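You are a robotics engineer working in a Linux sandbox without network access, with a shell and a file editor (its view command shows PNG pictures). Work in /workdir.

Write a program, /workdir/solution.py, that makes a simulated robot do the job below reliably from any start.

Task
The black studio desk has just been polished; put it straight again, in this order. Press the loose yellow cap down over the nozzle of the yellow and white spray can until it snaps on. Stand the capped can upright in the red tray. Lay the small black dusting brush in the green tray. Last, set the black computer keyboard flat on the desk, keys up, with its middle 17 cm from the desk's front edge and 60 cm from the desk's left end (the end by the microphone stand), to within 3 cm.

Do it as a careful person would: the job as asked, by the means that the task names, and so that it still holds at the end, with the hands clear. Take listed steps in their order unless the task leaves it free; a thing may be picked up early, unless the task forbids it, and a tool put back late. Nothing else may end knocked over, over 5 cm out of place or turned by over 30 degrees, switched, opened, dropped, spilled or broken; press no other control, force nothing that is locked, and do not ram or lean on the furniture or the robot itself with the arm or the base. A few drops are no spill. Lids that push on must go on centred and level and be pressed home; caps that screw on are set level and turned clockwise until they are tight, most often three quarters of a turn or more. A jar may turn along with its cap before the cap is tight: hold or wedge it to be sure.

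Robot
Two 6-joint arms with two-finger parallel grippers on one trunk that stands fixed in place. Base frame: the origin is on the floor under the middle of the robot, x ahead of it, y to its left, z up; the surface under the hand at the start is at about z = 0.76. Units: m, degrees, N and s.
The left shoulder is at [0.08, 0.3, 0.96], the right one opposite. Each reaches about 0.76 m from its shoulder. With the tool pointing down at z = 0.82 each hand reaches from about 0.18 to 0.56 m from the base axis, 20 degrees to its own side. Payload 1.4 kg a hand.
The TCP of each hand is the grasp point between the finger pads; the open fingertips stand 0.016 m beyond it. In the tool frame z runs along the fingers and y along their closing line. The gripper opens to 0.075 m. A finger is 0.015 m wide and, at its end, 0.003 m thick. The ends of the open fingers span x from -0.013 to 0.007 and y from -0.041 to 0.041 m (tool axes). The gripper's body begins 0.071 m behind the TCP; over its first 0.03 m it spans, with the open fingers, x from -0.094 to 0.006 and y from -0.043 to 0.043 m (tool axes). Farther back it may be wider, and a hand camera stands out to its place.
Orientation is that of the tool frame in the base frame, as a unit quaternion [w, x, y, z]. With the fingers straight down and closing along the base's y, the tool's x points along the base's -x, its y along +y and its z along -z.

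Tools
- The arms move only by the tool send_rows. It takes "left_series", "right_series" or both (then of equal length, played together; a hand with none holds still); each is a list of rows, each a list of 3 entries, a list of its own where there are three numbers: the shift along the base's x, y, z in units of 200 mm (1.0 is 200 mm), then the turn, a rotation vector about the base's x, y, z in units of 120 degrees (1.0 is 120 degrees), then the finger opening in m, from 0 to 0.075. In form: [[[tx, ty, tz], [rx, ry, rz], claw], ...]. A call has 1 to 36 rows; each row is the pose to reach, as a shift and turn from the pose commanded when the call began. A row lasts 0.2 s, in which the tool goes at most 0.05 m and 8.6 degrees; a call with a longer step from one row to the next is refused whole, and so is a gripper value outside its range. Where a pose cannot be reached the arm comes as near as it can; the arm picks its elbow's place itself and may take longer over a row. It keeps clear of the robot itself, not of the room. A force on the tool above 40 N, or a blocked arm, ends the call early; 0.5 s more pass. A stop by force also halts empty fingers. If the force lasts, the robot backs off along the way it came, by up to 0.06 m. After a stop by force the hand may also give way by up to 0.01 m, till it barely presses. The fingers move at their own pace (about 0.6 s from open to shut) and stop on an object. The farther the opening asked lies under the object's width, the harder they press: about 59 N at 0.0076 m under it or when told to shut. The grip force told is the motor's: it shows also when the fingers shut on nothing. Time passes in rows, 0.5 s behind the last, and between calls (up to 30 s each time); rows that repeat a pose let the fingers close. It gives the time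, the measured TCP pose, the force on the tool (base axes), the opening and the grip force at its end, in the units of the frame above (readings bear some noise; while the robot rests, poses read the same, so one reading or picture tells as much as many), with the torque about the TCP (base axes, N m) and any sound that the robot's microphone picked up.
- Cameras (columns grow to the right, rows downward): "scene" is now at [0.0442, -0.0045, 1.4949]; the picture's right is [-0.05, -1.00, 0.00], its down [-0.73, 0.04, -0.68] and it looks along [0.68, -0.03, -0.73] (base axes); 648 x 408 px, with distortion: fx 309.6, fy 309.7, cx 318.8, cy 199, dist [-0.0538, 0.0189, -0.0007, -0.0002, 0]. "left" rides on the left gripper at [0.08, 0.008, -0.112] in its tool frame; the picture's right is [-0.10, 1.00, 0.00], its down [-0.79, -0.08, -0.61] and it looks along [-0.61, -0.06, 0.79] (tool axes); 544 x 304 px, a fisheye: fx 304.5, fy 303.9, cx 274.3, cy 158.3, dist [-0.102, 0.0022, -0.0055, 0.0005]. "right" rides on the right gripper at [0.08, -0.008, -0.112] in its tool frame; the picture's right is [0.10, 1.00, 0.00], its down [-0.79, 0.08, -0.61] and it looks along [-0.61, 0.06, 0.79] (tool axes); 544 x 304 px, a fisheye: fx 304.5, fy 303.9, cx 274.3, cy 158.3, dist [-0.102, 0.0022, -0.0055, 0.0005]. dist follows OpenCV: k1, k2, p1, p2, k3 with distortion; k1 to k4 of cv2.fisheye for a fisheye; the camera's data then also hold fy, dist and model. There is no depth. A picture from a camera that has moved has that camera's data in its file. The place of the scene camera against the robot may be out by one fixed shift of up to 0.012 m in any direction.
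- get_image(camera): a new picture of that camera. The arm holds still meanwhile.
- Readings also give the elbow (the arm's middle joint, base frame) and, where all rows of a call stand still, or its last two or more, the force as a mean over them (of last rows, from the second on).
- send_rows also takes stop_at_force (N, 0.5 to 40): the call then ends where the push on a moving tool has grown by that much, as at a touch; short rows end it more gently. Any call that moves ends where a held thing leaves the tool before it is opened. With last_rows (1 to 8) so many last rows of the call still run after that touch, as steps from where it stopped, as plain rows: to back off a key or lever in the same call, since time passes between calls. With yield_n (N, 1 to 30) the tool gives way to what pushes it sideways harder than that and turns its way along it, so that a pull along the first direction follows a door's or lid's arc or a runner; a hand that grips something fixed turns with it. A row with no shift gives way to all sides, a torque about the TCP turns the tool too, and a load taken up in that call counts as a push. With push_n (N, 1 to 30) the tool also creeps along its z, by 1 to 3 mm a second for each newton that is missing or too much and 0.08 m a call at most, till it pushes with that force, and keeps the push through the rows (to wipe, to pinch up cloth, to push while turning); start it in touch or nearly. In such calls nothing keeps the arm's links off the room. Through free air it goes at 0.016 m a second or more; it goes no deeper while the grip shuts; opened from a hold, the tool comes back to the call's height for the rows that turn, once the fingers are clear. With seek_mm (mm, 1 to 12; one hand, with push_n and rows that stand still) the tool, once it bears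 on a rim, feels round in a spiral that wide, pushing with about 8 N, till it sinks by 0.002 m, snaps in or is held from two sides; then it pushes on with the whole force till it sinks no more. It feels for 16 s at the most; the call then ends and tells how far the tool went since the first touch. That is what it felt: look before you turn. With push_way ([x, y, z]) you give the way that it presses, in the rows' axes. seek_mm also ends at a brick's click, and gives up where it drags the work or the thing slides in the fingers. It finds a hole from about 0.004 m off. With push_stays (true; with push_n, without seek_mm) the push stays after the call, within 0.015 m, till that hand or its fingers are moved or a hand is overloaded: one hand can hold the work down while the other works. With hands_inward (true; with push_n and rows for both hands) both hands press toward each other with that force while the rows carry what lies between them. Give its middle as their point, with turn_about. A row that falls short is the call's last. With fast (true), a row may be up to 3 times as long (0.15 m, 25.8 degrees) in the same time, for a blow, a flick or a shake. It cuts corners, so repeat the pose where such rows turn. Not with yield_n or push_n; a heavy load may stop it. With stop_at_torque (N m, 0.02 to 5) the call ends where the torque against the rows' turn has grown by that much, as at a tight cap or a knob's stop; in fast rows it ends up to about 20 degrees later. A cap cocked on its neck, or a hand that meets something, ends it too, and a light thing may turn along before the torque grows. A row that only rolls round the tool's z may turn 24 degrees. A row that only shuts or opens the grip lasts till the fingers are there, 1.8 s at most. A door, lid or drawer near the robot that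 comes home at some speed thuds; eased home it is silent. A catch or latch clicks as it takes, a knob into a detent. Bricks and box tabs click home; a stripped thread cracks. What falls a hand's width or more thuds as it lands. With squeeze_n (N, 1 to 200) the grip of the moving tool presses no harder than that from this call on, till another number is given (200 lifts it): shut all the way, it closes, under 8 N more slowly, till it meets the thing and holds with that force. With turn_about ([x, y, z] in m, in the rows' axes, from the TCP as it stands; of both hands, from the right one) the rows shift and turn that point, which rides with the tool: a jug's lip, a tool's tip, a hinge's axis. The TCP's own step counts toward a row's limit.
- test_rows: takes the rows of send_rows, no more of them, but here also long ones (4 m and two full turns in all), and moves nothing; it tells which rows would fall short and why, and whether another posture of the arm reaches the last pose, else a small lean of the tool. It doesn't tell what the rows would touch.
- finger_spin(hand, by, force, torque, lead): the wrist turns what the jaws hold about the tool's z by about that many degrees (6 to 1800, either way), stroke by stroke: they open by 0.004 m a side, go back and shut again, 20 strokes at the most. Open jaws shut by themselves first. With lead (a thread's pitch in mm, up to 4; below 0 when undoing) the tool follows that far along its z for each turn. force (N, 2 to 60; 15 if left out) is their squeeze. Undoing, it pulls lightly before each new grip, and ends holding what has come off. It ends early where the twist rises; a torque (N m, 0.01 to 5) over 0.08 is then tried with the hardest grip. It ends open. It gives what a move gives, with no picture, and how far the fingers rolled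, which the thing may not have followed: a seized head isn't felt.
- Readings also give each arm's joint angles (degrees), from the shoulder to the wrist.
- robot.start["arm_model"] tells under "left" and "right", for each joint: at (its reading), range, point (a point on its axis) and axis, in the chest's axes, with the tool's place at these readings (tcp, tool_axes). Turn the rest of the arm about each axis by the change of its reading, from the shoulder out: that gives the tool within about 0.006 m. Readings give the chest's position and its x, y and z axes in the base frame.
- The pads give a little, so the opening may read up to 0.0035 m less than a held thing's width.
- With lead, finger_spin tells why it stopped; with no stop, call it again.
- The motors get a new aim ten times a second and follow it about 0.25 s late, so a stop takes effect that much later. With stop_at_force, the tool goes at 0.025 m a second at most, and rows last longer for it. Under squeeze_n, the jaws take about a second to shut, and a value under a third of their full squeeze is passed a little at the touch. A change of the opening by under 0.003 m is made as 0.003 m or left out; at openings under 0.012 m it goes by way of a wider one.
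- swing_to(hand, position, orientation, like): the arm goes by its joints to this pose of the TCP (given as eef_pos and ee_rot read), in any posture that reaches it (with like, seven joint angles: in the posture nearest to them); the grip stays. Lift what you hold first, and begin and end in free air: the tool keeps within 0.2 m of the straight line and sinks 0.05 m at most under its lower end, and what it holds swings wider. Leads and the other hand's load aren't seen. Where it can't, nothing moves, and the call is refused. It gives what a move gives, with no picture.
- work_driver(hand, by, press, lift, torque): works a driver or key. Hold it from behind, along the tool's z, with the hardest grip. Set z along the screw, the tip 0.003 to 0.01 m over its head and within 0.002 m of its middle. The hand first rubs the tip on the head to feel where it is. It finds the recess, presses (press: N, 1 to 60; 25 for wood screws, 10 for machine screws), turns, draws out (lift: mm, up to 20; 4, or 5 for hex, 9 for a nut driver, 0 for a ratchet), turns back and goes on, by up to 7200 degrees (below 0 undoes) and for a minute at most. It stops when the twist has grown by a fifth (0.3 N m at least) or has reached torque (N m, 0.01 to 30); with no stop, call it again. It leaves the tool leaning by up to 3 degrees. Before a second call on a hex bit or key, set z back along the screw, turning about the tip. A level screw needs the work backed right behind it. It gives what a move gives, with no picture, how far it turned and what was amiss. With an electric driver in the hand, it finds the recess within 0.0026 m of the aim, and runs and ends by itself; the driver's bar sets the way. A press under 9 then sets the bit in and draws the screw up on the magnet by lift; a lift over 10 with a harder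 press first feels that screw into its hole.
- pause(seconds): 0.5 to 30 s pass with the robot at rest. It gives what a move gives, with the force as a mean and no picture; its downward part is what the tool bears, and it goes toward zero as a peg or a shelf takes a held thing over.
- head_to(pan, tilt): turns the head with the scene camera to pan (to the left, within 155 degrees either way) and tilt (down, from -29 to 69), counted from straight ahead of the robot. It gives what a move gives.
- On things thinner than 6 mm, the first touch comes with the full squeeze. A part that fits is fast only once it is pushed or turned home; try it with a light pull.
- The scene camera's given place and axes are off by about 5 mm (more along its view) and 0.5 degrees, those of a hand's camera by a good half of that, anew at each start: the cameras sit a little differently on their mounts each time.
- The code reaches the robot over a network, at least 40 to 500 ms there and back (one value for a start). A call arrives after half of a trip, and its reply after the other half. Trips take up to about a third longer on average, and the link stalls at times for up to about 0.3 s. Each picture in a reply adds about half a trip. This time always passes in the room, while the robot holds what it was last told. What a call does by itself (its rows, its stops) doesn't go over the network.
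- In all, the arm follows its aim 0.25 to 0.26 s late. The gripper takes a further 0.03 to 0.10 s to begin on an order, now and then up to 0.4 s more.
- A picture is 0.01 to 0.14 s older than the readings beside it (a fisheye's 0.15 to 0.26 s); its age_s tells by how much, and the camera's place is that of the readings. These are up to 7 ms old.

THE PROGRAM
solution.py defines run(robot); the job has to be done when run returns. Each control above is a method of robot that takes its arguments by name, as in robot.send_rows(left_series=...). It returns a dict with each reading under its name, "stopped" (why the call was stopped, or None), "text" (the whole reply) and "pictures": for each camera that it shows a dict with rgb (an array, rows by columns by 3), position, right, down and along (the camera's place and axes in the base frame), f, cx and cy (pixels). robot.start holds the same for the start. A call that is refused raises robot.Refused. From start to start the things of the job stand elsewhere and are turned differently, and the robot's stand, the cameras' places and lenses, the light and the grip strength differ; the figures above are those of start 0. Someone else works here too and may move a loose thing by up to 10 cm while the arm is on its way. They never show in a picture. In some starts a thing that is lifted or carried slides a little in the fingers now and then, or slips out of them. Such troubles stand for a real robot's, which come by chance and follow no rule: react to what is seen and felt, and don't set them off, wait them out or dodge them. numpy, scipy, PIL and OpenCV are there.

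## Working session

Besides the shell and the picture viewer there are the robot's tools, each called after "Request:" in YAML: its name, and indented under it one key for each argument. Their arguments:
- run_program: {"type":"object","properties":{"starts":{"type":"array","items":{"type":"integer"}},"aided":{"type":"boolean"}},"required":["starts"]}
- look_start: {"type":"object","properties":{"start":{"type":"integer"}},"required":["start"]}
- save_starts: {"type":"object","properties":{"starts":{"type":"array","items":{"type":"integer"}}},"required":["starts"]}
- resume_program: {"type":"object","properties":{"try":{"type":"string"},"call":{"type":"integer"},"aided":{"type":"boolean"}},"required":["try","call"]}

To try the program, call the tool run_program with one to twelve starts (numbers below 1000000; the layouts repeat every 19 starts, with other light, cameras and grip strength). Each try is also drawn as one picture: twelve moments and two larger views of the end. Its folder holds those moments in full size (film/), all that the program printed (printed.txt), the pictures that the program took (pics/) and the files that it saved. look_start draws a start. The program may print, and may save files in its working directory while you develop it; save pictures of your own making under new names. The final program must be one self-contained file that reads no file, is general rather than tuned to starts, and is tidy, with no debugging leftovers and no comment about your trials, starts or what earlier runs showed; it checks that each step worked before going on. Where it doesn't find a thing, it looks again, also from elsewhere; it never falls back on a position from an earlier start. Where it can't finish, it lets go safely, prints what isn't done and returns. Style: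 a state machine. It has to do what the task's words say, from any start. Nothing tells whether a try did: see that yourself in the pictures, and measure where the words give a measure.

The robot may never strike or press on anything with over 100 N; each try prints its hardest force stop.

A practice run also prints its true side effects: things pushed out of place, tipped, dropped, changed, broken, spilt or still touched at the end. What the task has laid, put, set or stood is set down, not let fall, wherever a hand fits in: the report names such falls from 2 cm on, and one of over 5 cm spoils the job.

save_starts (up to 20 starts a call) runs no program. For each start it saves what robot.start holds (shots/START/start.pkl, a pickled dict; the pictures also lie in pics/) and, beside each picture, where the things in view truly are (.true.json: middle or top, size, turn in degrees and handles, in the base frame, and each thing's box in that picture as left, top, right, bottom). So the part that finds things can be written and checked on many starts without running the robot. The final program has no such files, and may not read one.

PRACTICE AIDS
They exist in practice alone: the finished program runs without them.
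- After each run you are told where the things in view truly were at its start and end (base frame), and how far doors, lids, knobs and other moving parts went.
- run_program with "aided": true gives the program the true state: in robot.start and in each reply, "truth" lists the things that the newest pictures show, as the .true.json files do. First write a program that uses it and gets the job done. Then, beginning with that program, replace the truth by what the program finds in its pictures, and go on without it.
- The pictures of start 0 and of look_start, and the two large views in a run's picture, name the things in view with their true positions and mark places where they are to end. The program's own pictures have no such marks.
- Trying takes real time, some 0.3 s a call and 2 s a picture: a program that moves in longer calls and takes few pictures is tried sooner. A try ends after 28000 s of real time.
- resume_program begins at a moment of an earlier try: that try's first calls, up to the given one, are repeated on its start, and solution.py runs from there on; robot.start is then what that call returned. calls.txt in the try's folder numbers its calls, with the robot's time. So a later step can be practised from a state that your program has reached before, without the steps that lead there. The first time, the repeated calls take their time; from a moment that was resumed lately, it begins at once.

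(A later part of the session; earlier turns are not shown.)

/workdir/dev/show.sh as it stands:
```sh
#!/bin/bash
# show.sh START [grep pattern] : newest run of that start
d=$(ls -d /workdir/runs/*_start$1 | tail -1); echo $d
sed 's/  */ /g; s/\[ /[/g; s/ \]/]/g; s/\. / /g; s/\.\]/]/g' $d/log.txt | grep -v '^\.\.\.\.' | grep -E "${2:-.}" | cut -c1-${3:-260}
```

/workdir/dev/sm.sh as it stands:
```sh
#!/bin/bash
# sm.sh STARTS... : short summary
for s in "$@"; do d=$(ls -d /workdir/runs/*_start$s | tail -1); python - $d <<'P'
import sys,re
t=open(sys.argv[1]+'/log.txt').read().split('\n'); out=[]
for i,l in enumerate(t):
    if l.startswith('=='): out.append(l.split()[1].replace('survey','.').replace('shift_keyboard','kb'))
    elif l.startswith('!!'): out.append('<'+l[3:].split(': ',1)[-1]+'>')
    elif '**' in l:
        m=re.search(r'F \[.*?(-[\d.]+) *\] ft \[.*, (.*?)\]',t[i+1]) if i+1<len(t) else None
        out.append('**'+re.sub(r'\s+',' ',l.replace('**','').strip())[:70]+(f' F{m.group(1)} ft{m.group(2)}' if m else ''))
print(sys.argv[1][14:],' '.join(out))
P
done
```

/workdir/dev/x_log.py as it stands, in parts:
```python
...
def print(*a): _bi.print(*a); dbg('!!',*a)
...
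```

```bash
cd /workdir/dev; cat p7_arm.py p6_room.py
```

```text
# ---------------------------------------------------------------- the robot

STIFFNESS = np.array([80.0, 80.0, 80.0, 10.0, 10.0, 10.0])  # of the joints, N m per radian
FRICTION = np.array([0.1, 0.48, 0.33, 0.2, 0.14, 0.15])  # degrees by which the joints trail, as a first guess
MOST_DRIFT = np.array([1.5, 3.0, 3.0, 3.0, 2.0, 2.0])  # degrees that may be made up for in free air
OPEN = 0.075


class Link:
    """The robot's controls and its newest readings."""

    def __init__(self, robot):
        self.robot = robot
        self.readings = robot.start
        self.heard_snap = False

    def call(self, control, **arguments):
        try:
            reply = getattr(self.robot, control)(**arguments)
        except self.robot.Refused as refusal:
            raise Trouble(f"{control} was refused: {refusal}") from refusal
        if "left_eef_pos" in reply:
            self.readings = reply
        self.heard_snap |= any(row.startswith("heard") and "snap" in row for row in reply["text"].splitlines())
        return reply

    def picture(self, camera):
        return self.call("get_image", camera=camera)["pictures"][camera]


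class Arm:
    """One arm. Poses are true ones: `error` leads from the tool as read to the tool as seen.
    The joints are soft, so commands lead the wanted angles by `drift`, by the friction in each
    joint's `way`, and by what it takes to exert `force`."""

    def __init__(self, link, side):
        start = link.readings
        self.link, self.side = link, side
        self.kinematics = Kinematics(start["arm_model"][side], np.array(start["chest position"]))
        self.base = self.kinematics.points[0] * [1, 1, 0]
        self.mount = self.reading.inv() @ lens_pose(start["pictures"][side])
        self.error, self.usual_error = Pose(), None
        self.command = self.aim = self.reading
        self.claw = OPEN
        self.drift, self.way, self.force = np.zeros(6), np.zeros(6), np.zeros(3)
        self.friction = FRICTION.copy()

    def read(self, name):
        return self.link.readings[f"{self.side}_{name}"]

    @property
    def reading(self):
        w, x, y, z = self.read("ee_rot")
        return Pose(self.read("eef_pos"), Rotation.from_quat([x, y, z, w]).as_matrix())

    @property
    def pose(self):
        return self.reading @ self.error

    @property
    def joints(self):
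        return np.array(self.read("joint angles"))[self.kinematics.keep]

    @property
    def width(self):
        return self.read("grip_width")

    def solve(self, pose, near=None):
        return self.kinematics.inverse(pose @ self.error.inv(), near)

    def slack(self, pose):
        """Degrees that the tightest joint has left at the pose, before its end, a stretched
        elbow or the hand's camera meeting the upper arm; negative if out of reach."""
        q = self.solve(pose)
        if q is None:
            return -1.0
        low, high = self.kinematics.range.T
        gap = off_segment(pose.apply(HAND_CAMERA), *self.kinematics.forward(q)[1][1:3]) - 0.055
        return float(min((q - low).min(), (high - q).min(), (q[2] - 12) / 2, 168 - q[2], np.degrees(gap / 0.15)))

    def raised(self, pose, z, drawn_in=0.0):
        """The pose at no less than this height, drawn toward the arm's base till it is in reach."""
        pose, inward = pose.shifted(max(z - pose.p[2], 0.0) * UP), -level(self.bearing(pose.p))
        spare = max(np.hypot(*(pose.p - self.base)[:2]) - 0.26, 0.0)
        for shift in np.arange(min(drawn_in, spare), spare, 0.015):
            if self.slack(pose.shifted(shift * inward)) > 2:
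                return pose.shifted(shift * inward)
        return pose.shifted(spare * inward)

    def polar(self, bearing, radius, z, pitch=0.0):
        return Pose(self.base + radius * level(bearing) + z * UP, tool_axes(bearing, pitch))

    def bearing(self, point):
        return heading(point - self.base)

    def wrist(self, pose):
        """The wrist's frame with the tool at this pose. It hinges in the arm's upright plane."""
        centre = pose.apply(WRIST_CENTRE)
        hinge = level(self.bearing(centre) + 90)
        x = unit(np.cross(hinge, pose.R[:, 2]))
        return Pose(centre, np.c_[x, hinge, np.cross(x, hinge)])

    def sweep(self, start, goal, step=7.0):
        """Poses on the way between two poses that is straight in the joints; None if there is none."""
        a, b = self.solve(start), self.solve(goal)
        if a is None or b is None:
            return None
        count = int(np.abs(b - a).max() / step) + 1
        return [self.kinematics.forward(q)[0] @ self.error for q in np.linspace(a, b, count + 1)[1:-1]] + [goal]

    def give(self, jacobian, force):
        """The angles by which the joints give while the tool exerts this force."""
        return np.degrees(jacobian[:3].T @ force / STIFFNESS)

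    def commands(self, poses, force):
        """What to command so that the tool passes the poses while its force changes to `force`."""
        q, commands = self.joints, []
        for pose, exerted in zip(poses, np.linspace(self.force, force, len(poses) + 1)[1:]):
            wanted = self.solve(pose, q)
            if wanted is None:
                raise Trouble(f"the {self.side} arm cannot reach")
            self.way = np.where(np.abs(wanted - q) > 0.07, np.sign(wanted - q), self.way)
            q = wanted
            tool, _, jacobian = self.kinematics.forward(q)
            lead = self.drift + self.way * self.friction + self.give(jacobian, exerted)
            commands.append((pose @ self.error.inv()).nudged(self.kinematics.forward(q + lead)[0].minus(tool)))
        return commands

    def rows(self, commands):
        rows, spin = [], np.zeros(3)
        for command in commands:
            shift, nearest = np.split(command.minus(self.command), 2)
            other_way = nearest - 2 * np.pi * unit(nearest)
            spin = other_way if np.linalg.norm(other_way - spin) < np.linalg.norm(nearest - spin) else nearest
            rows.append([(shift / 0.2).tolist(), (np.degrees(spin) / 120).tolist(), self.claw])
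        return {self.side + "_series": rows}

    def can_follow(self, poses):
        """Asks the robot, which knows its own body, whether the poses are in reach."""
        poses = poses[::-(len(poses) // 36 + 1)][::-1]
        try:
            reply = self.link.call("test_rows", **self.rows([pose @ self.error.inv() for pose in poses]))
        except Trouble:
            return False
        return "fall short" not in reply["text"]

    def send(self, commands, **options):
        """Plays commands, in steps that a row can take."""
        steps = []
        for command in commands:
            steps += line(steps[-1] if steps else self.command, command, 0.048, 8.3)
        for first in range(0, len(steps), 36):
            batch = steps[first:first + 36]
            reply = self.link.call("send_rows", **self.rows(batch), **options)
            self.command = batch[-1]
            if reply["stopped"] or "out of reach" in reply["text"]:
                self.link.call("pause", seconds=1.0)
                self.command = self.reading
            elif "leant on" not in reply["text"]:
                continue
            self.aim, self.drift, self.force = self.pose, np.zeros(6), np.zeros(3)
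            raise Trouble(f"the {self.side} arm was hindered: {reply['stopped'] or 'by its reach or by a touch'}")

    def follow(self, poses, force=None, free=True):
        """Moves through the poses. In free air, what is missed at the end is made up for from then on."""
        force = self.force if force is None else np.array(force, float)
        way, joints = self.way, self.joints
        commands = self.commands(poses, force)
        self.aim, self.force = poses[-1], force
        self.send(commands + commands[-1:])
        if free:
            short = self.in_joints(self.missed)
            turned_back = (way * self.way < 0) & (np.abs(self.joints - joints).max() < 5)
            friction = np.clip(self.friction + 0.4 * short * self.way * turned_back, 0.5 * FRICTION, 1.7 * FRICTION)
            self.drift = np.clip(self.drift + 0.9 * short - (friction - self.friction) * self.way, -MOST_DRIFT, MOST_DRIFT)
            self.friction = friction

    @property
    def missed(self):
        return self.aim.minus(self.pose)

    @property
    def strain(self):
        """Degrees by which the wrist is bent away from its command."""
        return float(np.degrees(np.linalg.norm(self.command.minus(self.reading)[3:])))

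    def in_joints(self, delta):
        jacobian = self.kinematics.forward(self.joints)[2]
        return np.degrees(np.linalg.solve(jacobian.T @ jacobian + 1e-5 * np.eye(6), jacobian.T @ delta))

    def move(self, goal, step=0.025, **how):
        self.follow(line(self.aim, goal, step), **how)

    def settle(self, goal, within=0.0015, step=0.02, force=None):
        """Moves to the goal in free air, and on until the readings show it there."""
        for _ in range(5):
            self.move(goal, step, force=force)
            if np.linalg.norm(self.missed * [1, 1, 0.6, 0.1, 0.1, 0.1]) < within:
                return
        if np.linalg.norm(self.missed[:3]) > 0.006:
            raise Trouble(f"the {self.side} hand is held up")

    def bear_on(self, way, sticks=False):
        """In touch with something: returns the force along `way` that would undo the present lag,
        and makes up for the part of the miss that this force does not explain. Where the touch
        sticks, a small miss to the side is let be, as making up for it would only press sideways."""
        jacobian = self.kinematics.forward(self.joints)[2]
        per_newton = jacobian @ np.radians(self.give(jacobian, way))
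        lacking = (self.missed[:3] @ way) / (per_newton[:3] @ way)
        unexplained = self.missed - lacking * per_newton
        if sticks:
            aside = self.missed[:3] - (self.missed[:3] @ way) * way
            unexplained[:3] = aside - np.clip(aside, -0.0015, 0.0015)
        self.drift = self.drift + 0.6 * self.in_joints(unexplained)
        return lacking

    def grip(self, opening, rows=5, **options):
        self.claw = opening
        self.send([self.command] * rows, **options)

    def view(self):
        """A picture of the hand's camera, placed by what is known of the hand's error."""
        view = View(self.link.picture(self.side), self.mount)
        view.pose = view.told @ self.error
        view.prior = view.told @ (self.usual_error or Pose())
        view.spread = spread(0.004, 0.003, 1.2, 1.2) if self.usual_error else spread(0.005, 0.005, 4.0, 4.0)
        for solid in finger_solids(self.width) + [PALM]:
            view.paint_hull(view.free, view.pose.apply(solid), 0, 6)
        return view

    def learn(self, view):
        error = view.told.inv() @ view.pose
        self.aim, self.error = self.aim @ self.error.inv() @ error, error
        usual = self.usual_error or error
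        self.usual_error = usual.nudged(0.25 * error.minus(usual))

    def solids(self):
        return ([self.pose.apply(solid) for solid in hand_solids(self.width)]
                + [self.wrist(self.pose).apply(solid) for solid in WRIST]
                + link_solids(self.kinematics.forward(self.joints)[1]))


class Head:
    """The scene camera. For each direction, `errors` lead from its pose as told to its pose as fitted."""

    def __init__(self, link, arms):
        self.link, self.arms = link, arms
        self.errors, self.direction = {}, None

    def view(self, direction):
        if direction != self.direction:
            self.link.call("head_to", pan=direction[0], tilt=direction[1])
            self.direction = direction
        view = View(self.link.picture("scene"))
        view.pose = view.prior = view.told @ self.errors.get(direction, Pose())
        view.spread = spread(0.002, 0.002, 0.15, 0.15) if direction in self.errors else spread(0.012, 0.008, 0.7, 0.6)
        for arm in self.arms:
            for solid in arm.solids():
                view.paint_hull(view.free, solid, 0, 3)
        return view

    def learn(self, view):
        self.errors[self.direction] = view.told.inv() @ view.pose


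def line(start, goal, step=0.025, turn_step=6.0):
    """Poses on the straight way from the start, which is left out, to the goal."""
    delta = goal.minus(start)
    count = int(max(np.linalg.norm(delta[:3]) / step, np.degrees(np.linalg.norm(delta[3:])) / turn_step)) + 1
    return [start.nudged(delta * k / count) for k in range(1, count + 1)]


# ---------------------------------------------------------------- what is known of the room

EQUIPMENT = [Shape(block((0.39, 0.9), (-2.0, 0.3), (0, 0.8))),  # in the desk's frame: the shelf,
             Shape(block((0.22, 0.9), (-2.0, -1.35), (0, 0.21))),  # the instruments on the right,
             Shape(block((-0.1, 0.9), (0.03, 0.5), (-0.7, 0.8)))]  # the microphone stand
STAND = Shape(block((-0.3, 0.158), (-0.43, 0.43), (0, 0.857)))  # what the robot keeps free round its stand


class Trouble(Exception):
    """A step did not go as it should."""


class Room:
    """The desk and the job's things, by name, where the pictures last showed them."""

    def __init__(self):
        self.things = {}

    def __getitem__(self, name):
        if name not in self.things:
            raise Trouble(f"the {name} is not to be seen")
        return self.things[name]

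    def __contains__(self, name):
        return name in self.things

    @property
    def small(self):
        return [name for name in self.things if name not in ("desk", "keyboard")]

    def find(self, name, shape, views, middle, reach, turn_range=90.0):
        """Searches the pictures, less the other things, for an upright shape within reach and
        turn_range of the pose `middle`. What is not found is forgotten."""
        self.things.pop(name, None)
        yaws, matches = middle.yaw + np.arange(-turn_range, turn_range, shape.yaw_step), []
        beside_trays = shape.is_black and middle.p[2] < DESK_Z + Tray.floor / 2
        for view in views:
            mask = view.free.copy()
            for other in self.things.values():
                for part in other.shape.parts if beside_trays or not isinstance(other.shape, Tray) else ():
                    view.paint_hull(mask, other.pose.apply(part), 0, 1)
            matches.append(search(view, shape, mask, middle.p, reach, yaws))
        best = max(matches, key=lambda match: match.merit)
        if best.merit >= shape.sure:
            self.things[name] = Thing(shape, best.pose)
        return name in self

    def line_up(self, view):
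        """Brings a hand's picture of unknown error roughly onto the coloured things."""
        coloured = [Thing(thing.shape, thing.pose) for thing in self.things.values() if not thing.shape.is_black]
        fit([view], coloured, reaches=(0.045, 0.032, 0.022, 0.015, 0.01, 0.006))

    def refine(self, views, names, held=None, loose=0.0015):
        """Fits the cameras and the named things to the pictures."""
        for name in names:
            thing = self[name]
            yaw = 0.0 if thing.shape.is_round else min(4.0, np.degrees(0.7 * loose / thing.shape.reach))
            thing.prior, thing.seen = thing.pose, {}
            thing.spread = spread(*thing.shape.play, yaw) if name == held else spread(loose, 0.0, 0.0, yaw)
        fit(views, [self[name] for name in names], [thing for name, thing in self.things.items() if name not in names])

    def shows(self, name, views):
        """Whether the pictures of the last fit show the thing where it is thought to be."""
        thing = self[name]
        return any(thing.in_sight(view) > 0.25 and thing.support(view) > (0.7 if thing.shape.is_black else 0.6)
                   for view in views)

    def lacks(self, name, views):
        """Whether they show its place plainly, and empty."""
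        thing = self[name]
        return not self.shows(name, views) and any(thing.in_sight(view) > 0.8 and thing.support(view) < 0.4
                                                   for view in views)

    def clearance(self, points, ignore=()):
        """How far the points keep from the job's things, the desk's equipment and the robot's stand."""
        nearest = STAND.distance(points).min()
        for name, thing in self.things.items():
            for shape in () if name in ignore else EQUIPMENT if name == "desk" else [thing.shape]:
                nearest = min(nearest, shape.distance(thing.pose.local(points)).min())
        return float(nearest)
```

```bash
cd /workdir/dev; ./sm.sh 55 73 63 67 57 58 60 61 62 64 65 66; cat x_log.py x_dbg.py; cat rp.py
```

```text
033_start55 . take_cap fetch_can put_down . take_cap bring_cap seat_cap press_cap **93 ['heard: snap'] F-20. ft16.0 lift_can stand_can . take_brush <the brush is not where it should be> back_off . take_brush **148 stopped in row 5 (right hand): the held thing left the tool; the c <the right arm was hindered: stopped in row 5 (right hand): the held thing left the tool; the commanded pose is now the measured one> back_off . take_brush lay_brush . kb . kb . finish <The desk is put straight.>
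033_start73 . take_cap fetch_can put_down . take_cap bring_cap seat_cap press_cap **95 ['heard: snap'] F-18. ft15.7 lift_can stand_can . take_brush <the brush is not where it should be> back_off . take_brush <the brush is not where it should be> back_off . take_brush lay_brush . kb . kb . finish <The desk is put straight.>
033_start63 . take_cap fetch_can put_down . take_cap bring_cap seat_cap press_cap **94 ['heard: snap'] F-22. ft16.9 lift_can stand_can . take_brush lay_brush . kb . kb **233 stopped in row 2 (left hand): the arm was blocked (hand on somethi <the left arm was hindered: stopped in row 2 (left hand): the arm was blocked (hand on something outside); the commanded pose is now the measured one> back_off . kb **273 ['heard: click'] . finish <The desk is put straight.>
033_start67 . take_cap fetch_can put_down . take_cap bring_cap seat_cap press_cap **93 ['heard: snap'] F-18. ft16.3 lift_can stand_can . take_brush lay_brush . kb . kb . finish <The desk is put straight.>
033_start57 . take_cap fetch_can put_down . take_cap bring_cap seat_cap press_cap **92 ['heard: snap'] F-16. ft13.0 lift_can stand_can . take_brush <the brush is not where it should be> back_off . take_brush lay_brush . kb <the left arm cannot reach> back_off . kb . kb . finish <The desk is put straight.>
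033_start58 . take_cap fetch_can put_down . take_cap bring_cap seat_cap press_cap **88 ['heard: snap'] F-16. ft11.8 lift_can stand_can . take_brush lay_brush . kb . kb . finish <The desk is put straight.>
033_start60 . take_cap fetch_can put_down . take_cap bring_cap seat_cap press_cap **90 ['heard: snap'] F-16. ft15.3 lift_can stand_can . take_brush lay_brush . kb . kb . finish <The desk is put straight.>
033_start61 . take_cap fetch_can put_down . take_cap bring_cap seat_cap press_cap **91 ['heard: snap'] F-20. ft18.2 lift_can stand_can . take_brush <the brush is not where it should be> back_off . take_brush <the brush is not where it should be> back_off . take_brush lay_brush . kb . kb . finish <The desk is put straight.>
033_start62 . take_cap fetch_can put_down . take_cap bring_cap seat_cap press_cap **92 ['heard: snap'] F-22. ft17.6 lift_can stand_can . take_brush <the brush is not where it should be> back_off . take_brush lay_brush . kb <the left hand is held up> back_off . kb . finish <The desk is put straight.>
033_start64 . take_cap fetch_can put_down . take_cap bring_cap seat_cap press_cap **97 ['heard: snap'] F-20. ft19.6 lift_can stand_can . take_brush lay_brush <the right hand is held up> back_off . lay_brush <the brush does not go down into the green tray> back_off . lay_brush <the brush does not go down into the green tray> back_off put_down . take_brush lay_brush . kb . finish <The desk is put straight.>
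033_start65 . take_cap fetch_can put_down . take_cap bring_cap seat_cap press_cap **93 ['heard: snap'] F-14. ft12.1 lift_can stand_can . take_brush lay_brush . kb . kb . finish <The desk is put straight.>
033_start66 . take_cap fetch_can put_down . take_cap bring_cap seat_cap press_cap **91 ['heard: snap'] F-20. ft16.9 lift_can stand_can . take_brush <the brush is not where it should be> back_off . take_brush <the brush is not where it should be> back_off . take_brush lay_brush . kb . kb **258 stopped in row 3 (left hand): the arm was blocked (hand on somethi <the left arm was hindered: stopped in row 3 (left hand): the arm was blocked (hand on something outside); the commanded pose is now the measured one> back_off . kb . finish <The desk is put straight.>


import pickle as _pk, builtins as _bi, traceback as _tb
np.set_printoptions(precision=4, suppress=True, linewidth=200)
_out=open('log.txt','w')
def dbg(*a): _bi.print(*a,file=_out,flush=True)
def print(*a): _bi.print(*a); dbg('!!',*a)
def pr(d): return np.r_[d[:3]*1000,np.degrees(d[3:])].round(1)
LOG=[]
_call=Link.call
def _logged(self,control,**kw):
    if not LOG: LOG.append(('start',self.robot.start))
    r=_call(self,control,**kw); LOG.append((control,r))
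    if 'heard' in r['text'] or r.get('stopped'): dbg('   **',len(LOG)-1,r.get('stopped') or '',[l for l in r['text'].split('\n') if 'heard' in l])
    return r
Link.call=_logged
_follow=Arm.follow
MOVES=[]
def _f(self,poses,force=None,free=True):
    q0=self.joints
    try: return _follow(self,poses,force,free)
    finally:
        MOVES.append(dict(i=len(LOG)-1,side=self.side,free=free,n=len(poses),q0=q0,q=self.joints,lag=self.in_joints(self.command.minus(self.reading)),short=self.in_joints(self.missed),way=self.way,friction=self.friction,force=self.force,width=self.width))
        r=LOG[-1][1]
        extra=[l for l in r['text'].split('\n') if not l.startswith(('left_','right_','chest','head','time_s','stop')) and 'joints allow' not in l and 'heard' not in l]
        dbg(' ',len(LOG)-1,self.side[0],(self.pose.p*1000).round().astype(int),'miss',pr(self.missed),*(['F',self.force.round(1)] if self.force.any() else []),*(['ft',self.read('ft_force'),'lag',pr(np.r_[np.linalg.norm(self.command.minus(self.reading)[:3]),0,0,np.linalg.norm(self.command.minus(self.reading)[3:])])[[0,3]]] if np.linalg.norm(self.force)>3.5 else []),'w%.1f'%(self.width*1000),*extra)
Arm.follow=_f
def save(): _pk.dump(LOG,open('log.pkl','wb')); _pk.dump(MOVES,open('moves.pkl','wb'))
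_look=Job.look
STATE=[]
def _dump(self,views,tag):
    STATE.append((len(LOG)-1,tag,[(v.pose.p,v.pose.R) for v in views],{n:(type(t.shape).__name__,t.pose.p,t.pose.R) for n,t in self.room.things.items()}))
def _lk(self):
    views=_look(self); room=self.room; out=''
    for n in room.small:
        t=room[n]
        if max(t.in_sight(v) for v in views)<0.1 and n!=self.held: continue
        out+=f" {n[:3]}{'' if room.shows(n,views) else '!' if room.lacks(n,views) else '?'} {(t.pose.p*1000).round().astype(int)} {t.support(views[0]):.1f}/{t.support(views[1]):.1f}"+(f" tilt {t.pose.tilt:.1f}" if n==self.held else '')
    dbg('   L',len(LOG)-1,'err',pr(self.right.error.minus(Pose())),out,'inhand '+str((self.hold.pose.p*1000).round(1)) if self.held else '')
    _dump(self,views,'look'); return views
Job.look=_lk
def _wrap(name):
    f=getattr(Job,name)
    def g(self):
        dbg('==',name,len(LOG),'t',self.link.readings['time_s']); r=f(self)
        if name=='survey':
            dbg('   S',{n:(*(t.pose.p[:2]*1000).round().astype(int).tolist(),round(t.pose.yaw)) for n,t in self.room.things.items()},'off',self.keyboard_off()[:2] if 'keyboard' in self.room else None,'spare %.4f %.4f'%(self.spare_in('red tray','can'),self.spare_in('green tray','brush')))
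        return r
    setattr(Job,name,g)
for _n in 'survey fetch_can take_cap bring_cap seat_cap press_cap take_can lift_can stand_can take_brush lay_brush shift_keyboard back_off put_down finish give_up'.split(): _wrap(_n)
def run(robot):
    try: Job(robot).run()
    except Exception:
        dbg(_tb.format_exc()); raise
    finally:
        save(); _pk.dump(STATE,open('state.pkl','wb'))
# usage: rp.py RUN idx idx ... : draws the scene and hand views of the looks that end at these log indices
from lib import *
run=sys.argv[1]; d=glob.glob(f'/workdir/runs/{run}*')[0]
V,L=load_views(d+'/log.pkl'); S=pickle.load(open(d+'/state.pkl','rb'))
SH={'Can':Can(),'CappedCan':CappedCan(),'Cap':Cap(),'Brush':Brush(),'Keyboard':Keyboard(),'Desk':Desk()}
def things_of(st):
    return {n:Thing(SH[k] if k!='Tray' else Tray(0.092,0.072,'red') if n[0]=='r' else Tray(0.112,0.072,'green'),Pose(p,R)) for n,(k,p,R) in st[3].items()}
def views_of(st):
    i=st[0]; idx=[k for k in V if not isinstance(k,tuple) and k<=i][-len(st[2]):]
    vs=[V[k] for k in idx]
    for v,(p,R) in zip(vs,st[2]):
        v.pose=Pose(p,R); mask_robot(v,L)
    return vs
if __name__=='__main__':
    ims=[]
    for a in sys.argv[2:]:
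        only=a[-1] if a[-1] in 'sh' else None
        st=[s for s in S if s[0]==int(a.rstrip('sh'))][0]; T=things_of(st); vs=views_of(st)
        for v in vs:
            if only and (only=='s')!=(v.name=='scene'): continue
            th=[t for n,t in T.items() if n not in ('desk','keyboard')]
            if v.name=='scene':
                c=v.project(T['desk'].pose.apply([0.2,-1.0,0.06])); 
                x0=int(np.clip(c[0]-136,0,648-272)); y0=int(np.clip(c[1]-76,0,408-152))
                ims.append(draw(v,th,S=3,crop=(x0,y0,x0+272,y0+152),mask=True))
            else: ims.append(draw(v,th,S=1.5,mask=True))
    n=len(ims); cols=2 if n>1 else 1
    h=max(i.shape[0] for i in ims); w=max(i.shape[1] for i in ims)
    out=np.zeros((h*((n+cols-1)//cols),w*cols,3),np.uint8)
    for k,i in enumerate(ims): out[k//cols*h:k//cols*h+i.shape[0],k%cols*w:k%cols*w+i.shape[1]]=i
    cv2.imwrite('/workdir/pics/a.png',out[...,::-1])
```

```bash
cd /workdir/dev; ./show.sh 64 . 230 | sed -n '/take_brush/,/shift_keyboard/p' | head -150
```

```text
== take_brush 126 t 159.0
 128 r [381 -178 824] miss [-1.7 0.5 -2.2 -0.1 0 0.1] w48.1
 L 130 err [-3 3.7 -10.7 -1.3 -4.6 3] can [590 -236 763] 1.0/0.0 red [586 -234 760] 0.9/1.0 gre [537 -351 760] 0.0/0.8 bru [428 -172 760] 0.0/1.0 
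 131 r [398 -176 830] miss [2.5 0.6 4.3 0.1 -0.6 0.2] w48.1
 132 r [410 -176 813] miss [3 1.8 0.3 0.6 -0.4 -0.3] w48.1
 133 r [415 -173 814] miss [-2.1 -0.3 -0.7 -0.2 0.4 0.1] w48.1
 L 135 err [-2.1 3.9 -10.4 -1.1 -4.6 2.6] can [589 -236 763] 1.0/1.0 red [586 -234 760] 0.0/1.0 gre [538 -351 760] 0.0/0.8 bru [428 -172 760] 1.0/1.0 
 136 r [429 -172 787] miss [-0.9 0.2 -0.2 0 0.2 0] w48.1
 L 138 err [-2 3.5 -11.6 -1.2 -4.5 2.6] can [589 -236 763] 1.0/0.0 red [586 -234 760] 0.0/1.0 gre [538 -351 760] 0.0/0.8 bru [428 -172 760] 0.9/1.0 
 140 r [424 -173 831] miss [3.1 1 2.4 0.1 -0.6 0.2] w27.3
 L 142 err [-2.2 3.9 -10.8 -1.1 -4.5 2.7] can? [589 -236 763] 1.0/1.0 red [587 -234 760] 0.0/1.0 gre [538 -351 760] 0.0/0.8 bru [422 -173 802] 1.0/1.0 tilt 1.6 inhand [14.7 -0.7 23.3]
== lay_brush 143 t 182.2
 144 r [537 -351 832] miss [1.7 1 0.4 0.4 0.1 -0.2] w27.3
 L 146 err [-4.1 0.1 -10.4 1.1 -4 2.7] can [590 -234 763] 1.0/0.9 red [587 -233 760] 1.0/0.7 gre [538 -351 760] 0.9/1.0 bru [535 -353 802] 0.9/0.9 tilt 2.6 inhand [18.1 2.7 24.2]
 147 r [542 -351 822] miss [0.5 -0.4 0.9 -0.3 -0.4 0.3] w27.3
 L 149 err [-2.7 -1 -10.5 0.6 -4.2 3.2] can [591 -234 763] 1.0/0.9 red [587 -232 760] 1.0/0.7 gre [538 -351 760] 1.0/1.0 bru [536 -350 790] 1.0/1.0 tilt 0.5 inhand [17.5 2.9 25.3]
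 150 r [545 -352 814] miss [-4.4 -0.5 -5.4 0.1 0.8 -0.2] w27.3
 151 r [546 -353 814] miss [-5 0.9 -5.1 0 1.1 -0] w27.3
 152 r [546 -353 814] miss [-4.8 0.4 -4.9 0 1.1 0.1] w27.3
 153 r [546 -353 813] miss [-4.8 0.4 -4.7 0.1 1.1 0] w27.3
 154 r [546 -352 813] miss [-4.7 0.2 -4.4 0.1 1.1 0] w27.3
!! lay_brush: the right hand is held up
== back_off 155 t 196.4
 155 r [532 -351 834] miss [14 -1 18.8 -0.3 -4.1 -0] w27.3
== survey 156 t 198.2
 157 r [319 -452 1025] miss [2.8 -1.6 1.2 -0.1 0.2 0.1] w27.3
 S {'brush': (317, -448, -30), 'desk': (355, 796, 0), 'keyboard': (535, 352, -1), 'can': (592, -235, 152), 'red tray': (591, -233, -89), 'green tray': (538, -351, -1)} off [-0.0115 -0.1566] spare 0.0077 -0.2142
== lay_brush 162 t 207.3
 163 r [541 -351 834] miss [1 -1.4 1.8 0 -0.5 0.4] w27.3
 L 165 err [-4.2 -1.1 -9.4 0.6 -4.1 3.2] bru [537 -350 801] 0.1/0.7 tilt 2.2 can [592 -234 763] 1.0/1.0 red [591 -232 760] 1.0/0.8 gre [539 -351 760] 1.0/1.0 inhand [19.8 2.3 25.4]
 166 r [545 -353 824] miss [0.1 0.9 -0.1 -0 0 -0.2] w27.3
 L 168 err [-3.7 -1.2 -8.9 0.3 -4.3 3.2] bru [538 -352 792] 0.0/0.7 tilt 0.9 can [592 -234 763] 1.0/1.0 red [590 -232 760] 1.0/0.9 gre [538 -351 760] 1.0/1.0 inhand [19.3 2.3 25.5]
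 169 r [547 -352 812] miss [-2.2 0.5 -2.4 0.1 0.5 -0.2] w27.3
 170 r [543 -352 808] miss [1.8 -0.2 1.4 0.2 -0.4 0.1] w27.3
 171 r [544 -351 808] miss [1.3 -0.4 1.5 -0.1 -0.4 -0.3] w27.3
 172 r [549 -352 806] miss [-3.8 -0.2 -9.9 -0 1.2 -0.2] w27.3
 173 r [548 -352 806] miss [-3.4 0.1 -13.7 -0.1 1.1 0] F [-0 -0 -3] w27.3
 174 r [549 -351 826] miss [-0.4 -0.4 1.8 0 -0.1 -0.1] w27.3
 L 176 err [-3 -0.8 -9.2 0.2 -4.3 3.1] bru [543 -350 794] 0.2/0.8 tilt 1.9 can [591 -234 763] 1.0/1.0 red [590 -231 760] 1.0/1.0 gre [539 -351 760] 0.9/1.0 inhand [18.4 2 26.3]
 177 r [541 -352 826] miss [-1.1 0 -1.4 -0 0.2 0.1] w27.3
 L 179 err [-3 0.1 -8.9 0.1 -4.3 2.8] bru [535 -351 793] 0.0/0.8 tilt 0.7 can [591 -234 763] 1.0/1.0 red [589 -231 760] 1.0/1.0 gre [540 -352 760] 1.0/1.0 inhand [18.1 1.4 26.3]
 180 r [539 -351 807] miss [1.4 -0.6 2 -0 -0.3 -0.2] w27.3
 181 r [542 -352 810] miss [-1.2 0.3 -0.8 -0 0.1 -0.1] w27.3
 182 r [544 -352 805] miss [-3.4 0.3 -8.3 -0 1.1 -0.1] w27.3
 183 r [546 -352 800] miss [-5.4 0.1 -7.6 0.2 1.7 0] F [-0 -0 -3] w27.3
 184 r [546 -352 822] miss [0.1 0.1 -0.2 -0.1 0 0.3] w27.3
 L 186 err [-2.2 -0.3 -9.5 0.1 -4.3 3] bru [541 -352 791] 0.6/1.0 tilt 0.8 can [590 -234 763] 1.0/1.0 red [589 -232 760] 0.9/1.0 gre [540 -352 760] 1.0/1.0 inhand [16.8 2 26.6]
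 187 r [548 -352 824] miss [0.9 -0.4 0.3 -0.1 -0.1 -0.1] w27.3
 L 189 err [-1.7 0 -9.5 0.3 -4.4 3] bru [544 -351 793] 0.4/0.8 tilt 0.8 can [590 -234 763] 1.0/1.0 red [588 -232 760] 0.9/1.0 gre [540 -352 760] 1.0/1.0 inhand [16 1.8 26.5]
 190 r [549 -352 811] miss [-1 -0.4 -1.9 0.2 0.1 0.1] w27.3
 191 r [556 -353 808] miss [-8 0.5 -11.7 0.2 2.2 0] w27.3
 192 r [558 -353 805] miss [-9.9 0.7 -12.7 -0.1 2.8 0.1] F [-0 -0 -3] w27.3
 193 r [559 -353 826] miss [-1.4 0.3 0.7 -0.1 0.1 -0.1] w27.3
!! lay_brush: the brush does not go down into the green tray
== back_off 194 t 244.0
 194 r [560 -353 866] miss [-0.5 -0.5 0.1 0 -0.1 -0.1] w27.3
== survey 195 t 245.8
 196 r [321 -453 1030] miss [0.9 0.8 -2.9 0.6 1.2 0.4] w27.3
 S {'brush': (320, -451, -30), 'desk': (354, 796, 0), 'keyboard': (535, 352, -1), 'can': (589, -234, 152), 'red tray': (585, -233, -89), 'green tray': (552, -354, 0)} off [-0.0115 -0.1568] spare 0.0042 -0.2271
== lay_brush 201 t 254.7
 202 r [548 -354 828] miss [6.6 -0.3 7.4 -0.2 -2 0.3] w27.3
 L 204 err [-3.3 -0.7 -9 0.8 -3.9 2.4] bru [544 -354 795] 0.0/0.7 tilt 2.3 can [590 -234 763] 1.0/0.9 red [585 -232 760] 1.0/0.7 gre [552 -353 760] 0.9/1.0 inhand [18.8 2 27.9]
 205 r [562 -352 826] miss [-3.2 0.1 -0.6 -0.4 0.7 -0.6] w27.3
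 206 r [560 -352 826] miss [-0.7 0.2 -0.3 0 0.3 -0.2] w27.3
 L 208 err [-2.1 -1.5 -8.3 0.2 -4 2.3] bru [552 -353 792] 0.0/0.8 tilt 1.4 can [590 -233 763] 1.0/0.9 red [586 -231 760] 0.9/0.9 gre [552 -353 760] 1.0/1.0 inhand [18.1 2.1 28]
 209 r [559 -352 811] miss [0.2 -1.1 -0.4 0.1 0.1 0.2] w27.3
 210 r [559 -354 807] miss [-0.2 1.1 -9.5 0.2 0.1 0.3] w27.3
 211 r [559 -354 804] miss [-0.5 1.2 -10.5 0.1 0.1 0.2] F [-0 -0 -3] w27.3
 212 r [560 -354 826] miss [-0.9 0.4 0.3 0.2 0.1 0.1] w27.3
 L 214 err [-1.2 -0.1 -8.1 -0.1 -4.2 2.1] bru [553 -354 793] 0.0/0.9 tilt 1.3 can [590 -233 763] 1.0/1.0 red [586 -231 760] 1.0/0.9 gre [552 -354 760] 1.0/1.0 inhand [17.1 1.2 27.6]
 215 r [554 -353 826] miss [-1.7 -0.2 -1.6 0.3 0.2 0.3] w27.3
 216 r [552 -354 824] miss [0.3 0.8 0.1 -0 -0 -0.1] w27.3
 L 218 err [-1.9 -0 -8.3 0 -4.3 2] bru [546 -355 792] 0.0/0.9 tilt 0.7 can [589 -233 763] 1.0/1.0 red [586 -231 760] 1.0/0.9 gre [552 -354 760] 1.0/1.0 inhand [17.7 1.2 27.5]
 219 r [552 -354 810] miss [0.2 0.5 0.4 -0.2 -0.1 0] w27.3
 220 r [553 -352 805] miss [-0.4 -0.9 -7.3 -0.1 0.2 -0.1] w27.3
 221 r [553 -353 803] miss [-0.8 -0.5 -9.6 -0.1 0.4 -0.1] F [-0 -0 -3] w27.3
 222 r [554 -353 828] miss [-0.8 0.2 -2.7 0.1 0.4 0] w27.3
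 L 224 err [-1.3 -0.4 -9 -0 -4.3 2.1] bru [549 -354 795] 0.0/0.8 tilt 0.2 can [589 -233 763] 1.0/0.9 red [586 -231 760] 1.0/0.9 gre [552 -354 760] 1.0/1.0 inhand [16.8 1.5 28.3]
 225 r [560 -353 828] miss [1.4 -0.2 -2.7 0.1 0.1 -0.2] w27.3
 226 r [559 -353 822] miss [1.5 -0.1 3.4 -0.2 -0.4 -0] w27.3
 227 r [562 -352 826] miss [-1.1 -1 -0.8 -0.2 -0.3 -0.2] w27.3
 L 229 err [-1.3 -1 -8.7 0 -4.3 2.1] bru [557 -353 793] 0.0/0.9 tilt 0.8 can [589 -233 763] 1.0/0.9 red [586 -231 760] 0.9/0.9 gre [552 -354 760] 0.9/1.0 inhand [16.8 1.7 28.3]
 230 r [563 -353 813] miss [-1.8 0.2 -2.1 -0.2 1 0.2] w27.3
 231 r [564 -353 813] miss [-3.1 0.1 -2.7 0.2 0.6 -0] w27.3
 232 r [563 -354 813] miss [-2.5 0.7 -2.5 0.2 0.6 0.1] w27.3
 233 r [563 -353 813] miss [-2.5 0 -2.7 0.1 0.6 -0.2] w27.3
 234 r [563 -353 813] miss [-2.4 0.2 -2.6 0.1 0.6 -0.1] w27.3
 235 r [569 -354 811] miss [-7.6 0.7 -12.9 0.2 1.8 0] w27.3
 236 r [567 -353 808] miss [-6 0.1 -14.1 0.3 1.8 -0.1] F [-0 -0 -3] w27.3
 237 r [556 -353 816] miss [10.7 0.1 14 -0.2 -3 0.1] w27.3
!! lay_brush: the brush does not go down into the green tray
== back_off 238 t 296.9
 238 r [555 -352 855] miss [1.5 -1.2 1.1 -0.1 0.3 -0.1] w27.3
== put_down 239 t 298.5
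 240 r [436 -261 817] miss [0.9 -1.9 0.4 -0.1 -0.7 0.2] w27.3
 241 r [439 -263 808] miss [-1.7 -0.4 -1 0.1 0.2 -0.3] w27.3
 242 r [439 -263 801] miss [-1.6 0.1 -6.2 0 0.3 0] w27.3
 243 r [440 -263 799] miss [-2.3 0.3 -8.2 -0.1 0.7 -0] F [-0 -0 -3] w27.3
 244 r [440 -264 799] miss [-0.5 0.2 -0.1 -0 0.1 -0] w27.3
 246 r [419 -262 858] miss [-4 1.9 -4.6 0.1 1.4 0.3] w75.1
== survey 247 t 312.1
 248 r [320 -450 997] miss [0.4 0 2.6 -0.6 -0.8 0.2] w75.1
 S {'desk': (354, 796, 0), 'keyboard': (535, 352, -1), 'can': (590, -234, 152), 'red tray': (585, -232, -89), 'green tray': (561, -353, 0), 'brush': (439, -261, 4)} off [-0.0115 -0.1568] spare 0.0038 -0.1174
== take_brush 253 t 320.7
 255 r [391 -265 828] miss [-1.1 0.6 -5.6 -0.2 0.5 -0.3] w48.1
 L 257 err [-3.5 2 -8.4 -0.4 -5.5 2.8] can [590 -234 763] 1.0/1.0 red [585 -232 760] 1.0/0.9 gre [561 -353 760] 0.8/1.0 bru [438 -261 760] 0.0/0.8 
 258 r [411 -262 830] miss [0 -1.7 4.1 -0.1 0.1 0.3] w48.1
 259 r [421 -262 812] miss [2.3 -0.4 0.7 0 -0.5 -0.2] w48.1
 260 r [424 -262 813] miss [-1 -0.7 0 0 -0.2 -0.1] w48.1
 L 262 err [-2.8 3.3 -7 0.1 -5.6 2.3] can [590 -234 763] 1.0/1.0 red [585 -232 760] 1.0/0.7 gre [560 -353 760] 0.0/1.0 bru [438 -262 760] 1.0/0.9 
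 263 r [437 -263 787] miss [1.3 0.8 0.4 0.5 0.1 -0] w48.1
 L 265 err [-3.8 2.8 -8.4 -0.1 -5 2.4] can [590 -234 763] 1.0/1.0 red [585 -232 760] 1.0/1.0 gre [561 -353 760] 0.0/1.0 bru [438 -263 760] 0.9/1.0 
 267 r [439 -263 835] miss [-0.4 0.5 -1.5 -0.1 0.1 -0] w27.3
 L 269 err [-2.9 2.9 -10.4 -0.5 -4.8 2.5] can [590 -234 763] 1.0/1.0 red [585 -232 760] 1.0/0.8 gre [561 -353 760] 0.0/0.9 bru [436 -263 805] 0.7/1.0 tilt 0.9 inhand [15.6 -0.6 26.4]
== lay_brush 270 t 343.1
 271 r [560 -352 834] miss [1.3 -0.5 1.7 0 -0.2 0] w27.5
 L 273 err [-3.7 1.4 -9.8 0.7 -4.1 1.9] can [590 -233 763] 1.0/0.9 red [586 -231 760] 1.0/0.7 gre [561 -353 760] 1.0/1.0 bru [558 -353 802] 0.8/0.8 tilt 1.4 inhand [17.3 0.8 26.6]
 274 r [563 -355 823] miss [0.1 1.7 0.8 -0.2 -0.3 0.2] w27.5
 L 276 err [-2.8 -0.4 -10.3 0.6 -4.2 2.4] can [590 -232 763] 1.0/0.9 red [587 -230 760] 1.0/0.8 gre [561 -353 760] 0.9/1.0 bru [560 -355 791] 0.5/0.9 tilt 1.1 inhand [17 1.7 27.4]
 277 r [563 -353 824] miss [0.2 0.2 1.1 0.2 0.1 0.1] w27.5
 L 279 err [-2.8 -0.4 -9.9 0.2 -4.3 2.3] can [590 -232 763] 1.0/0.9 red [587 -230 760] 1.0/1.0 gre [561 -353 760] 0.9/1.0 bru [560 -353 791] 0.4/1.0 tilt 0.4 inhand [17 1.2 26.8]
 280 r [563 -352 811] miss [-0.7 -0.5 -1.7 -0.3 -0.2 -0.2] w27.5
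 281 r [562 -352 800] miss [0.2 -0.6 -2.9 -0.2 0.1 -0.2] w27.5
 282 r [563 -352 797] miss [-0.6 -1 -3.9 -0.2 0.5 -0.1] F [-0 -0 -3] w27.5
 283 r [564 -352 797] miss [-0.9 -0.1 -0.1 -0 0.2 -0] w27.5
 285 r [539 -349 851] miss [-4.6 -0.6 -2.3 -0 1.4 -0] w48.4
== survey 286 t 360.9
 287 r [317 -448 998] miss [3 -1.7 1.8 -0.7 -0.6 -0] w48.4
 S {'desk': (355, 796, 0), 'keyboard': (535, 352, -1), 'can': (590, -232, 152), 'red tray': (589, -231, -89), 'green tray': (561, -351, 1), 'brush': (563, -352, -1)} off [-0.0115 -0.1565] spare 0.0069 0.0032
== shift_keyboard 292 t 369.8
```

```bash
cd /workdir/dev; python rp.py 033_start64 138h 142h 168h 176h 186h 279h; python -c "
import cv2
a=cv2.imread('/workdir/pics/a.png'); print(a.shape); cv2.imwrite('/workdir/pics/a.png',cv2.resize(a,None,fx=0.85,fy=0.85,interpolation=cv2.INTER_AREA))"; cat p3_shapes.py
```

```text
(1368, 1632, 3)


# ---------------------------------------------------------------- the things' shapes

def lattice(x, y, z):
    return block(np.atleast_1d(x), np.atleast_1d(y), np.atleast_1d(z))


class Mark:
    """Places on a thing where a layer reads `full` when the thing is there and `none` when it
    is not; with `across`, the layer's fall over that vector at each place."""

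    def __init__(self, layer, none, full, points, across=None):
        self.layer, self.none, self.full = layer, none, full
        self.points = points if across is None else points - np.array(across) / 2
        self.against = None if across is None else points + np.array(across) / 2


class Shape:
    """A convex solid whose origin is the middle of its underside. It is searched for by its
    marks, in steps of `step` m and `yaw_step` degrees, and found where the likeness reaches
    `sure`; a round shape is turned to face the eye along its x. Its edges then fix its pose."""
    is_round, is_black = False, False
    step, yaw_step, sure = 0.003, 10.0, 0.8
    play = (0.005, 0.005, 4.0)  # how far, between two looks, it may shift, sink and tilt in the fingers
    marks = ()

    def __init__(self, solid):
        self.solid = solid
        self.parts = [solid]
        self.skin = solid[::3] if self.is_round else skin(solid, max(0.012, np.ptp(solid) / 10))
        self.low, self.high = solid.min(0), solid.max(0)
        self.reach = np.hypot(*solid[:, :2].T).max()

    def marks_from(self, eye):
        return self.marks

    def distance(self, points):
        """How far points, in the shape's own frame, lie outside it."""
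        beyond = np.maximum(self.low - points, points - self.high)
        if self.is_round:
            beyond = np.c_[np.hypot(*points[:, :2].T) - self.reach, beyond[:, 2]]
        return np.linalg.norm(np.maximum(beyond, 0), axis=1) + np.minimum(beyond.max(1), 0)


def sides(x, y, z):
    """Points on the four sides of a rectangle, as (points, outward direction) pairs."""
    along = lambda half: np.linspace(-0.8, 0.8, int(np.clip(half / 0.005, 3, 10))) * half
    return ([(lattice(s * x, along(y), z), np.array([s, 0.0, 0.0])) for s in (-1, 1)]
            + [(lattice(along(x), s * y, z), np.array([0.0, s, 0.0])) for s in (-1, 1)])


def rectangle_edges(x, y, z, corner, *style, **more):
    edges = []
    for s in (-1, 1):
        edges.append(line_edge((s * x, corner - y, z), (s * x, y - corner, z), (s, 0, 0), *style, **more))
        edges.append(line_edge((corner - x, s * y, z), (x - corner, s * y, z), (0, s, 0), *style, **more))
    return edges


def yellow_outline(solid, eye):
    """The cap's outline, less its top where that is seen so flatly that it shines white."""
    outline, top = outline_edge(solid, eye, "yellow", 12), solid[:, 2].max()
    grazing = eye[2] - top < 0.55 * np.hypot(*eye[:2])
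    return outline.only(outline.points[:, 2] < top - 0.006) if grazing else outline


class Cap(Shape):
    """Fingers that close along its y flatten it to `width`."""
    is_round = True
    radius, top_radius, height, corner = 0.0279, 0.0275, 0.0517, 0.0036

    def __init__(self, width=1.0):
        arc = np.radians([0, 30, 60, 90])
        rounding = np.c_[self.top_radius - self.corner * (1 - np.cos(arc)),
                         self.height - self.corner * (1 - np.sin(arc))]
        super().__init__(lathe([(self.radius, 0.0), *rounding]) * [1, min(width / 2 / self.radius, 1), 1])
        r, h = self.radius, self.height
        rim = np.array([[0, r, h / 2], [0, -r, h / 2], [0, r, h / 4], [0, -r, h / 4], [r, 0, 0], [-r, 0, h]])
        self.marks = [Mark("yellowish", 45, 85, lathe([(0.017, h / 2)], 8)),
                      Mark("yellowish", 10, 50, rim, 0.5 * rim * [1, 1, 0])]

    def edges(self, eye):
        return [yellow_outline(self.solid, eye)]


class Can(Shape):
    is_round = True
    radius, foot, band, shoulder, seat, height = 0.0278, 0.0024, 0.1543, 0.1609, 0.1645, 0.195

    def __init__(self):
        self.body = lathe([(self.radius, self.foot), (self.radius, self.shoulder)])
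        super().__init__(np.vstack([self.body, lathe([(0.023, 0.172), (0.016, 0.184), (0.008, self.height)])]))
        flanks = lattice(0, (-self.radius, self.radius), (0.08, 0.11, 0.14))
        front = np.array([self.radius * level(a) for a in (-35, 0, 35)])
        self.marks = [Mark("pale", 0, 30, flanks, 0.6 * flanks * [0, 1, 0]),
                      Mark("pale", 85, 125, np.vstack([front + 0.11 * UP, front + 0.14 * UP])),
                      Mark("yellowish", 5, 35, front + 0.1485 * UP, -0.018 * UP)]

    def edges(self, eye):
        outline = outline_edge(self.body, eye, "pale", 10, count=120)
        return [outline.only(outline.points[:, 2] < self.shoulder - 0.002),
                arc_edge(self.radius, self.band, eye, UP, "white", 20, weight=2.0)]


class CappedCan(Shape):
    is_round = True
    radius, height = Can.radius, Can.seat + Cap.height

    def __init__(self):
        self.can, self.top = Can(), Cap().solid + Can.seat * UP
        super().__init__(np.vstack([self.can.body, self.top]))
        self.marks = self.can.marks + [Mark("yellowish", 45, 85, lathe([(0.017, Can.seat + 0.024)], 8))]

    def edges(self, eye):
        cap = yellow_outline(self.top, eye)
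        return self.can.edges(eye) + [cap.only(cap.points[:, 2] > Can.seat + 0.003)]


class Tray(Shape):
    """Its x runs along its length; length and width are the inner ones."""
    step = 0.004
    wall, height, floor = 0.0045, 0.0256, 0.003

    def __init__(self, length, width, colour):
        self.length, self.width, self.colour = length, width, colour
        x, y = length / 2 + self.wall, width / 2 + self.wall
        super().__init__(block((-x, x), (-y, y), (0, self.height)))
        self.parts = ([block((s * x, s * length / 2), (-y, y), (0, self.height)) for s in (-1, 1)]
                      + [block((-x, x), (s * y, s * width / 2), (0, self.height)) for s in (-1, 1)])
        inside = np.vstack([points for points, _ in sides(x - 0.008, y - 0.008, 0.012)])
        rim = sides(x + 0.002, y + 0.002, 0.012)
        self.marks = [Mark(colour, 25, 55, inside),
                      Mark(colour, 10, 45, np.vstack([p for p, _ in rim]),
                           np.vstack([0.028 * out + 0 * p for p, out in rim]))]

    def edges(self, eye):
        """The outline, less the foot of the long walls, where a label may be."""
        outline = outline_edge(self.solid, eye, self.colour, 10)
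        return [outline.only((outline.points[:, 2] > 0.002) | (np.abs(outline.points[:, 1]) < self.width / 2))]

    def spare(self, points):
        """How far points, in the tray's own frame, keep inside its walls."""
        return float((np.array([self.length, self.width]) / 2 - np.abs(points[:, :2])).min())


class Brush(Shape):
    """Its x runs along its length; its even back is lighter than its flanks and its shadow."""
    is_black = True
    step, yaw_step = 0.002, 4.0
    length, width, height = 0.1, 0.028, 0.034
    back = (0.049, 0.013, height)
    play = (0.001, 0.0015, 1.5)

    def __init__(self):
        x, y = self.length / 2, self.width / 2
        super().__init__(block((-x, x), (-y, y), (0, self.height)))
        ball = lathe([(0.003 * np.cos(a), 0.003 * np.sin(a)) for a in np.radians(np.arange(-90, 91, 30))], 12)
        inner = block((-0.047, 0.047), (-0.0098, 0.0098), (0.0195, 0.031))
        self.stock = np.vstack([corner + ball for corner in inner])
        spine = lattice(np.linspace(-0.038, 0.038, 7), 0, self.height)
        self.marks = [Mark("colourful", 85, 60, spine[::3]), Mark("shade", 310, 290, spine[::3]),
                      Mark("rough", 3.0, 1.5, spine)]

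    def marks_from(self, eye):
        marks = list(self.marks)
        for points, out in sides(*self.back):
            contrast = (4, 26) if eye @ out > 0.25 * eye[2] else (0, 8)
            marks += [Mark("plain", *contrast, part, 0.006 * out) for part in np.array_split(points, 2 if out[1] else 1)]
        return marks

    def edges(self, eye):
        """Near by and end on, the tufts and the end above them; else, from above, the back."""
        if np.linalg.norm(eye) > 0.26 or abs(eye[0]) < abs(eye[1]) + 0.06:
            from_above = eye[2] > 0.8 * np.hypot(*eye[:2])
            return rectangle_edges(*self.back, 0.004, "plain", 3, step=0.003, reach=0.004) if from_above else []
        end = np.array([np.sign(eye[0]), 0, 0])
        outline = outline_edge(self.stock, eye, "any", 2.5, count=70, reach=0.008)
        return [line_edge(0.0495 * end + (0, -0.008, 0.0325), 0.0495 * end + (0, 0.008, 0.0325), end, "shade", 4,
                          step=0.001, weight=1.5, reach=0.012),
                outline.only(outline.points @ end > 0.015)]


class Keyboard(Shape):
    """Its y runs along its length; `plate` is the height of its body, `height` that of its keys."""
    is_black = True
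    step, yaw_step = 0.004, 2.0
    depth, length, plate, height = 0.142, 0.442, 0.016, 0.029

    def __init__(self):
        x, y = self.depth / 2, self.length / 2
        super().__init__(block((-x, x), (-y, y), (0, self.height)))
        keys = lattice((-0.04, 0, 0.04), np.linspace(-0.195, 0.195, 9), self.plate)
        self.marks = [Mark("busy", 2, 4.5, keys)]
        self.marks += [Mark("busy", 4.5, 2.5, lattice((-0.03, 0, 0.03), end * (y + 0.025), self.plate)) for end in (-1, 1)]
        self.marks += [Mark("shade", -4, 10, points, 0.012 * out) for points, out in sides(x, y, self.plate)]

    def edges(self, eye):
        return rectangle_edges(self.depth / 2, self.length / 2, self.plate, 0.01, "shade", 4, step=0.008, reach=0.011)


class Desk(Shape):
    """Its origin is the top's front left corner: the top lies toward +x and -y."""
    is_black = True
    yaw_step, sure = 0.5, 0.7
    height = 0.0

    def __init__(self):
        super().__init__(block((0, 0.4), (-1.3, 0), (-0.02, 0)))
        self.parts = []
        end = lattice(np.linspace(0.02, 0.2, 10), 0, 0)
        self.marks = [Mark("shade", 0, 15, lattice(0, np.linspace(-1.2, -0.1, 30), 0), (-0.008, 0, 0)),
                      Mark("shade", 0, -25, end, (0, 0.016, 0)),
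                      Mark("shade", 305, 280, lattice((0.05, 0.1, 0.15, 0.2), (-0.02, -0.04, -0.07, -0.1), 0))]

    def edges(self, eye):
        return [line_edge((0, -1.3, 0), (0, -0.05, 0), (-1, 0, 0), "shade", 6, step=0.015),
                line_edge((0.01, 0, 0), (0.22, 0, 0), (0, -1, 0), "shade", 12, step=0.008)]
```

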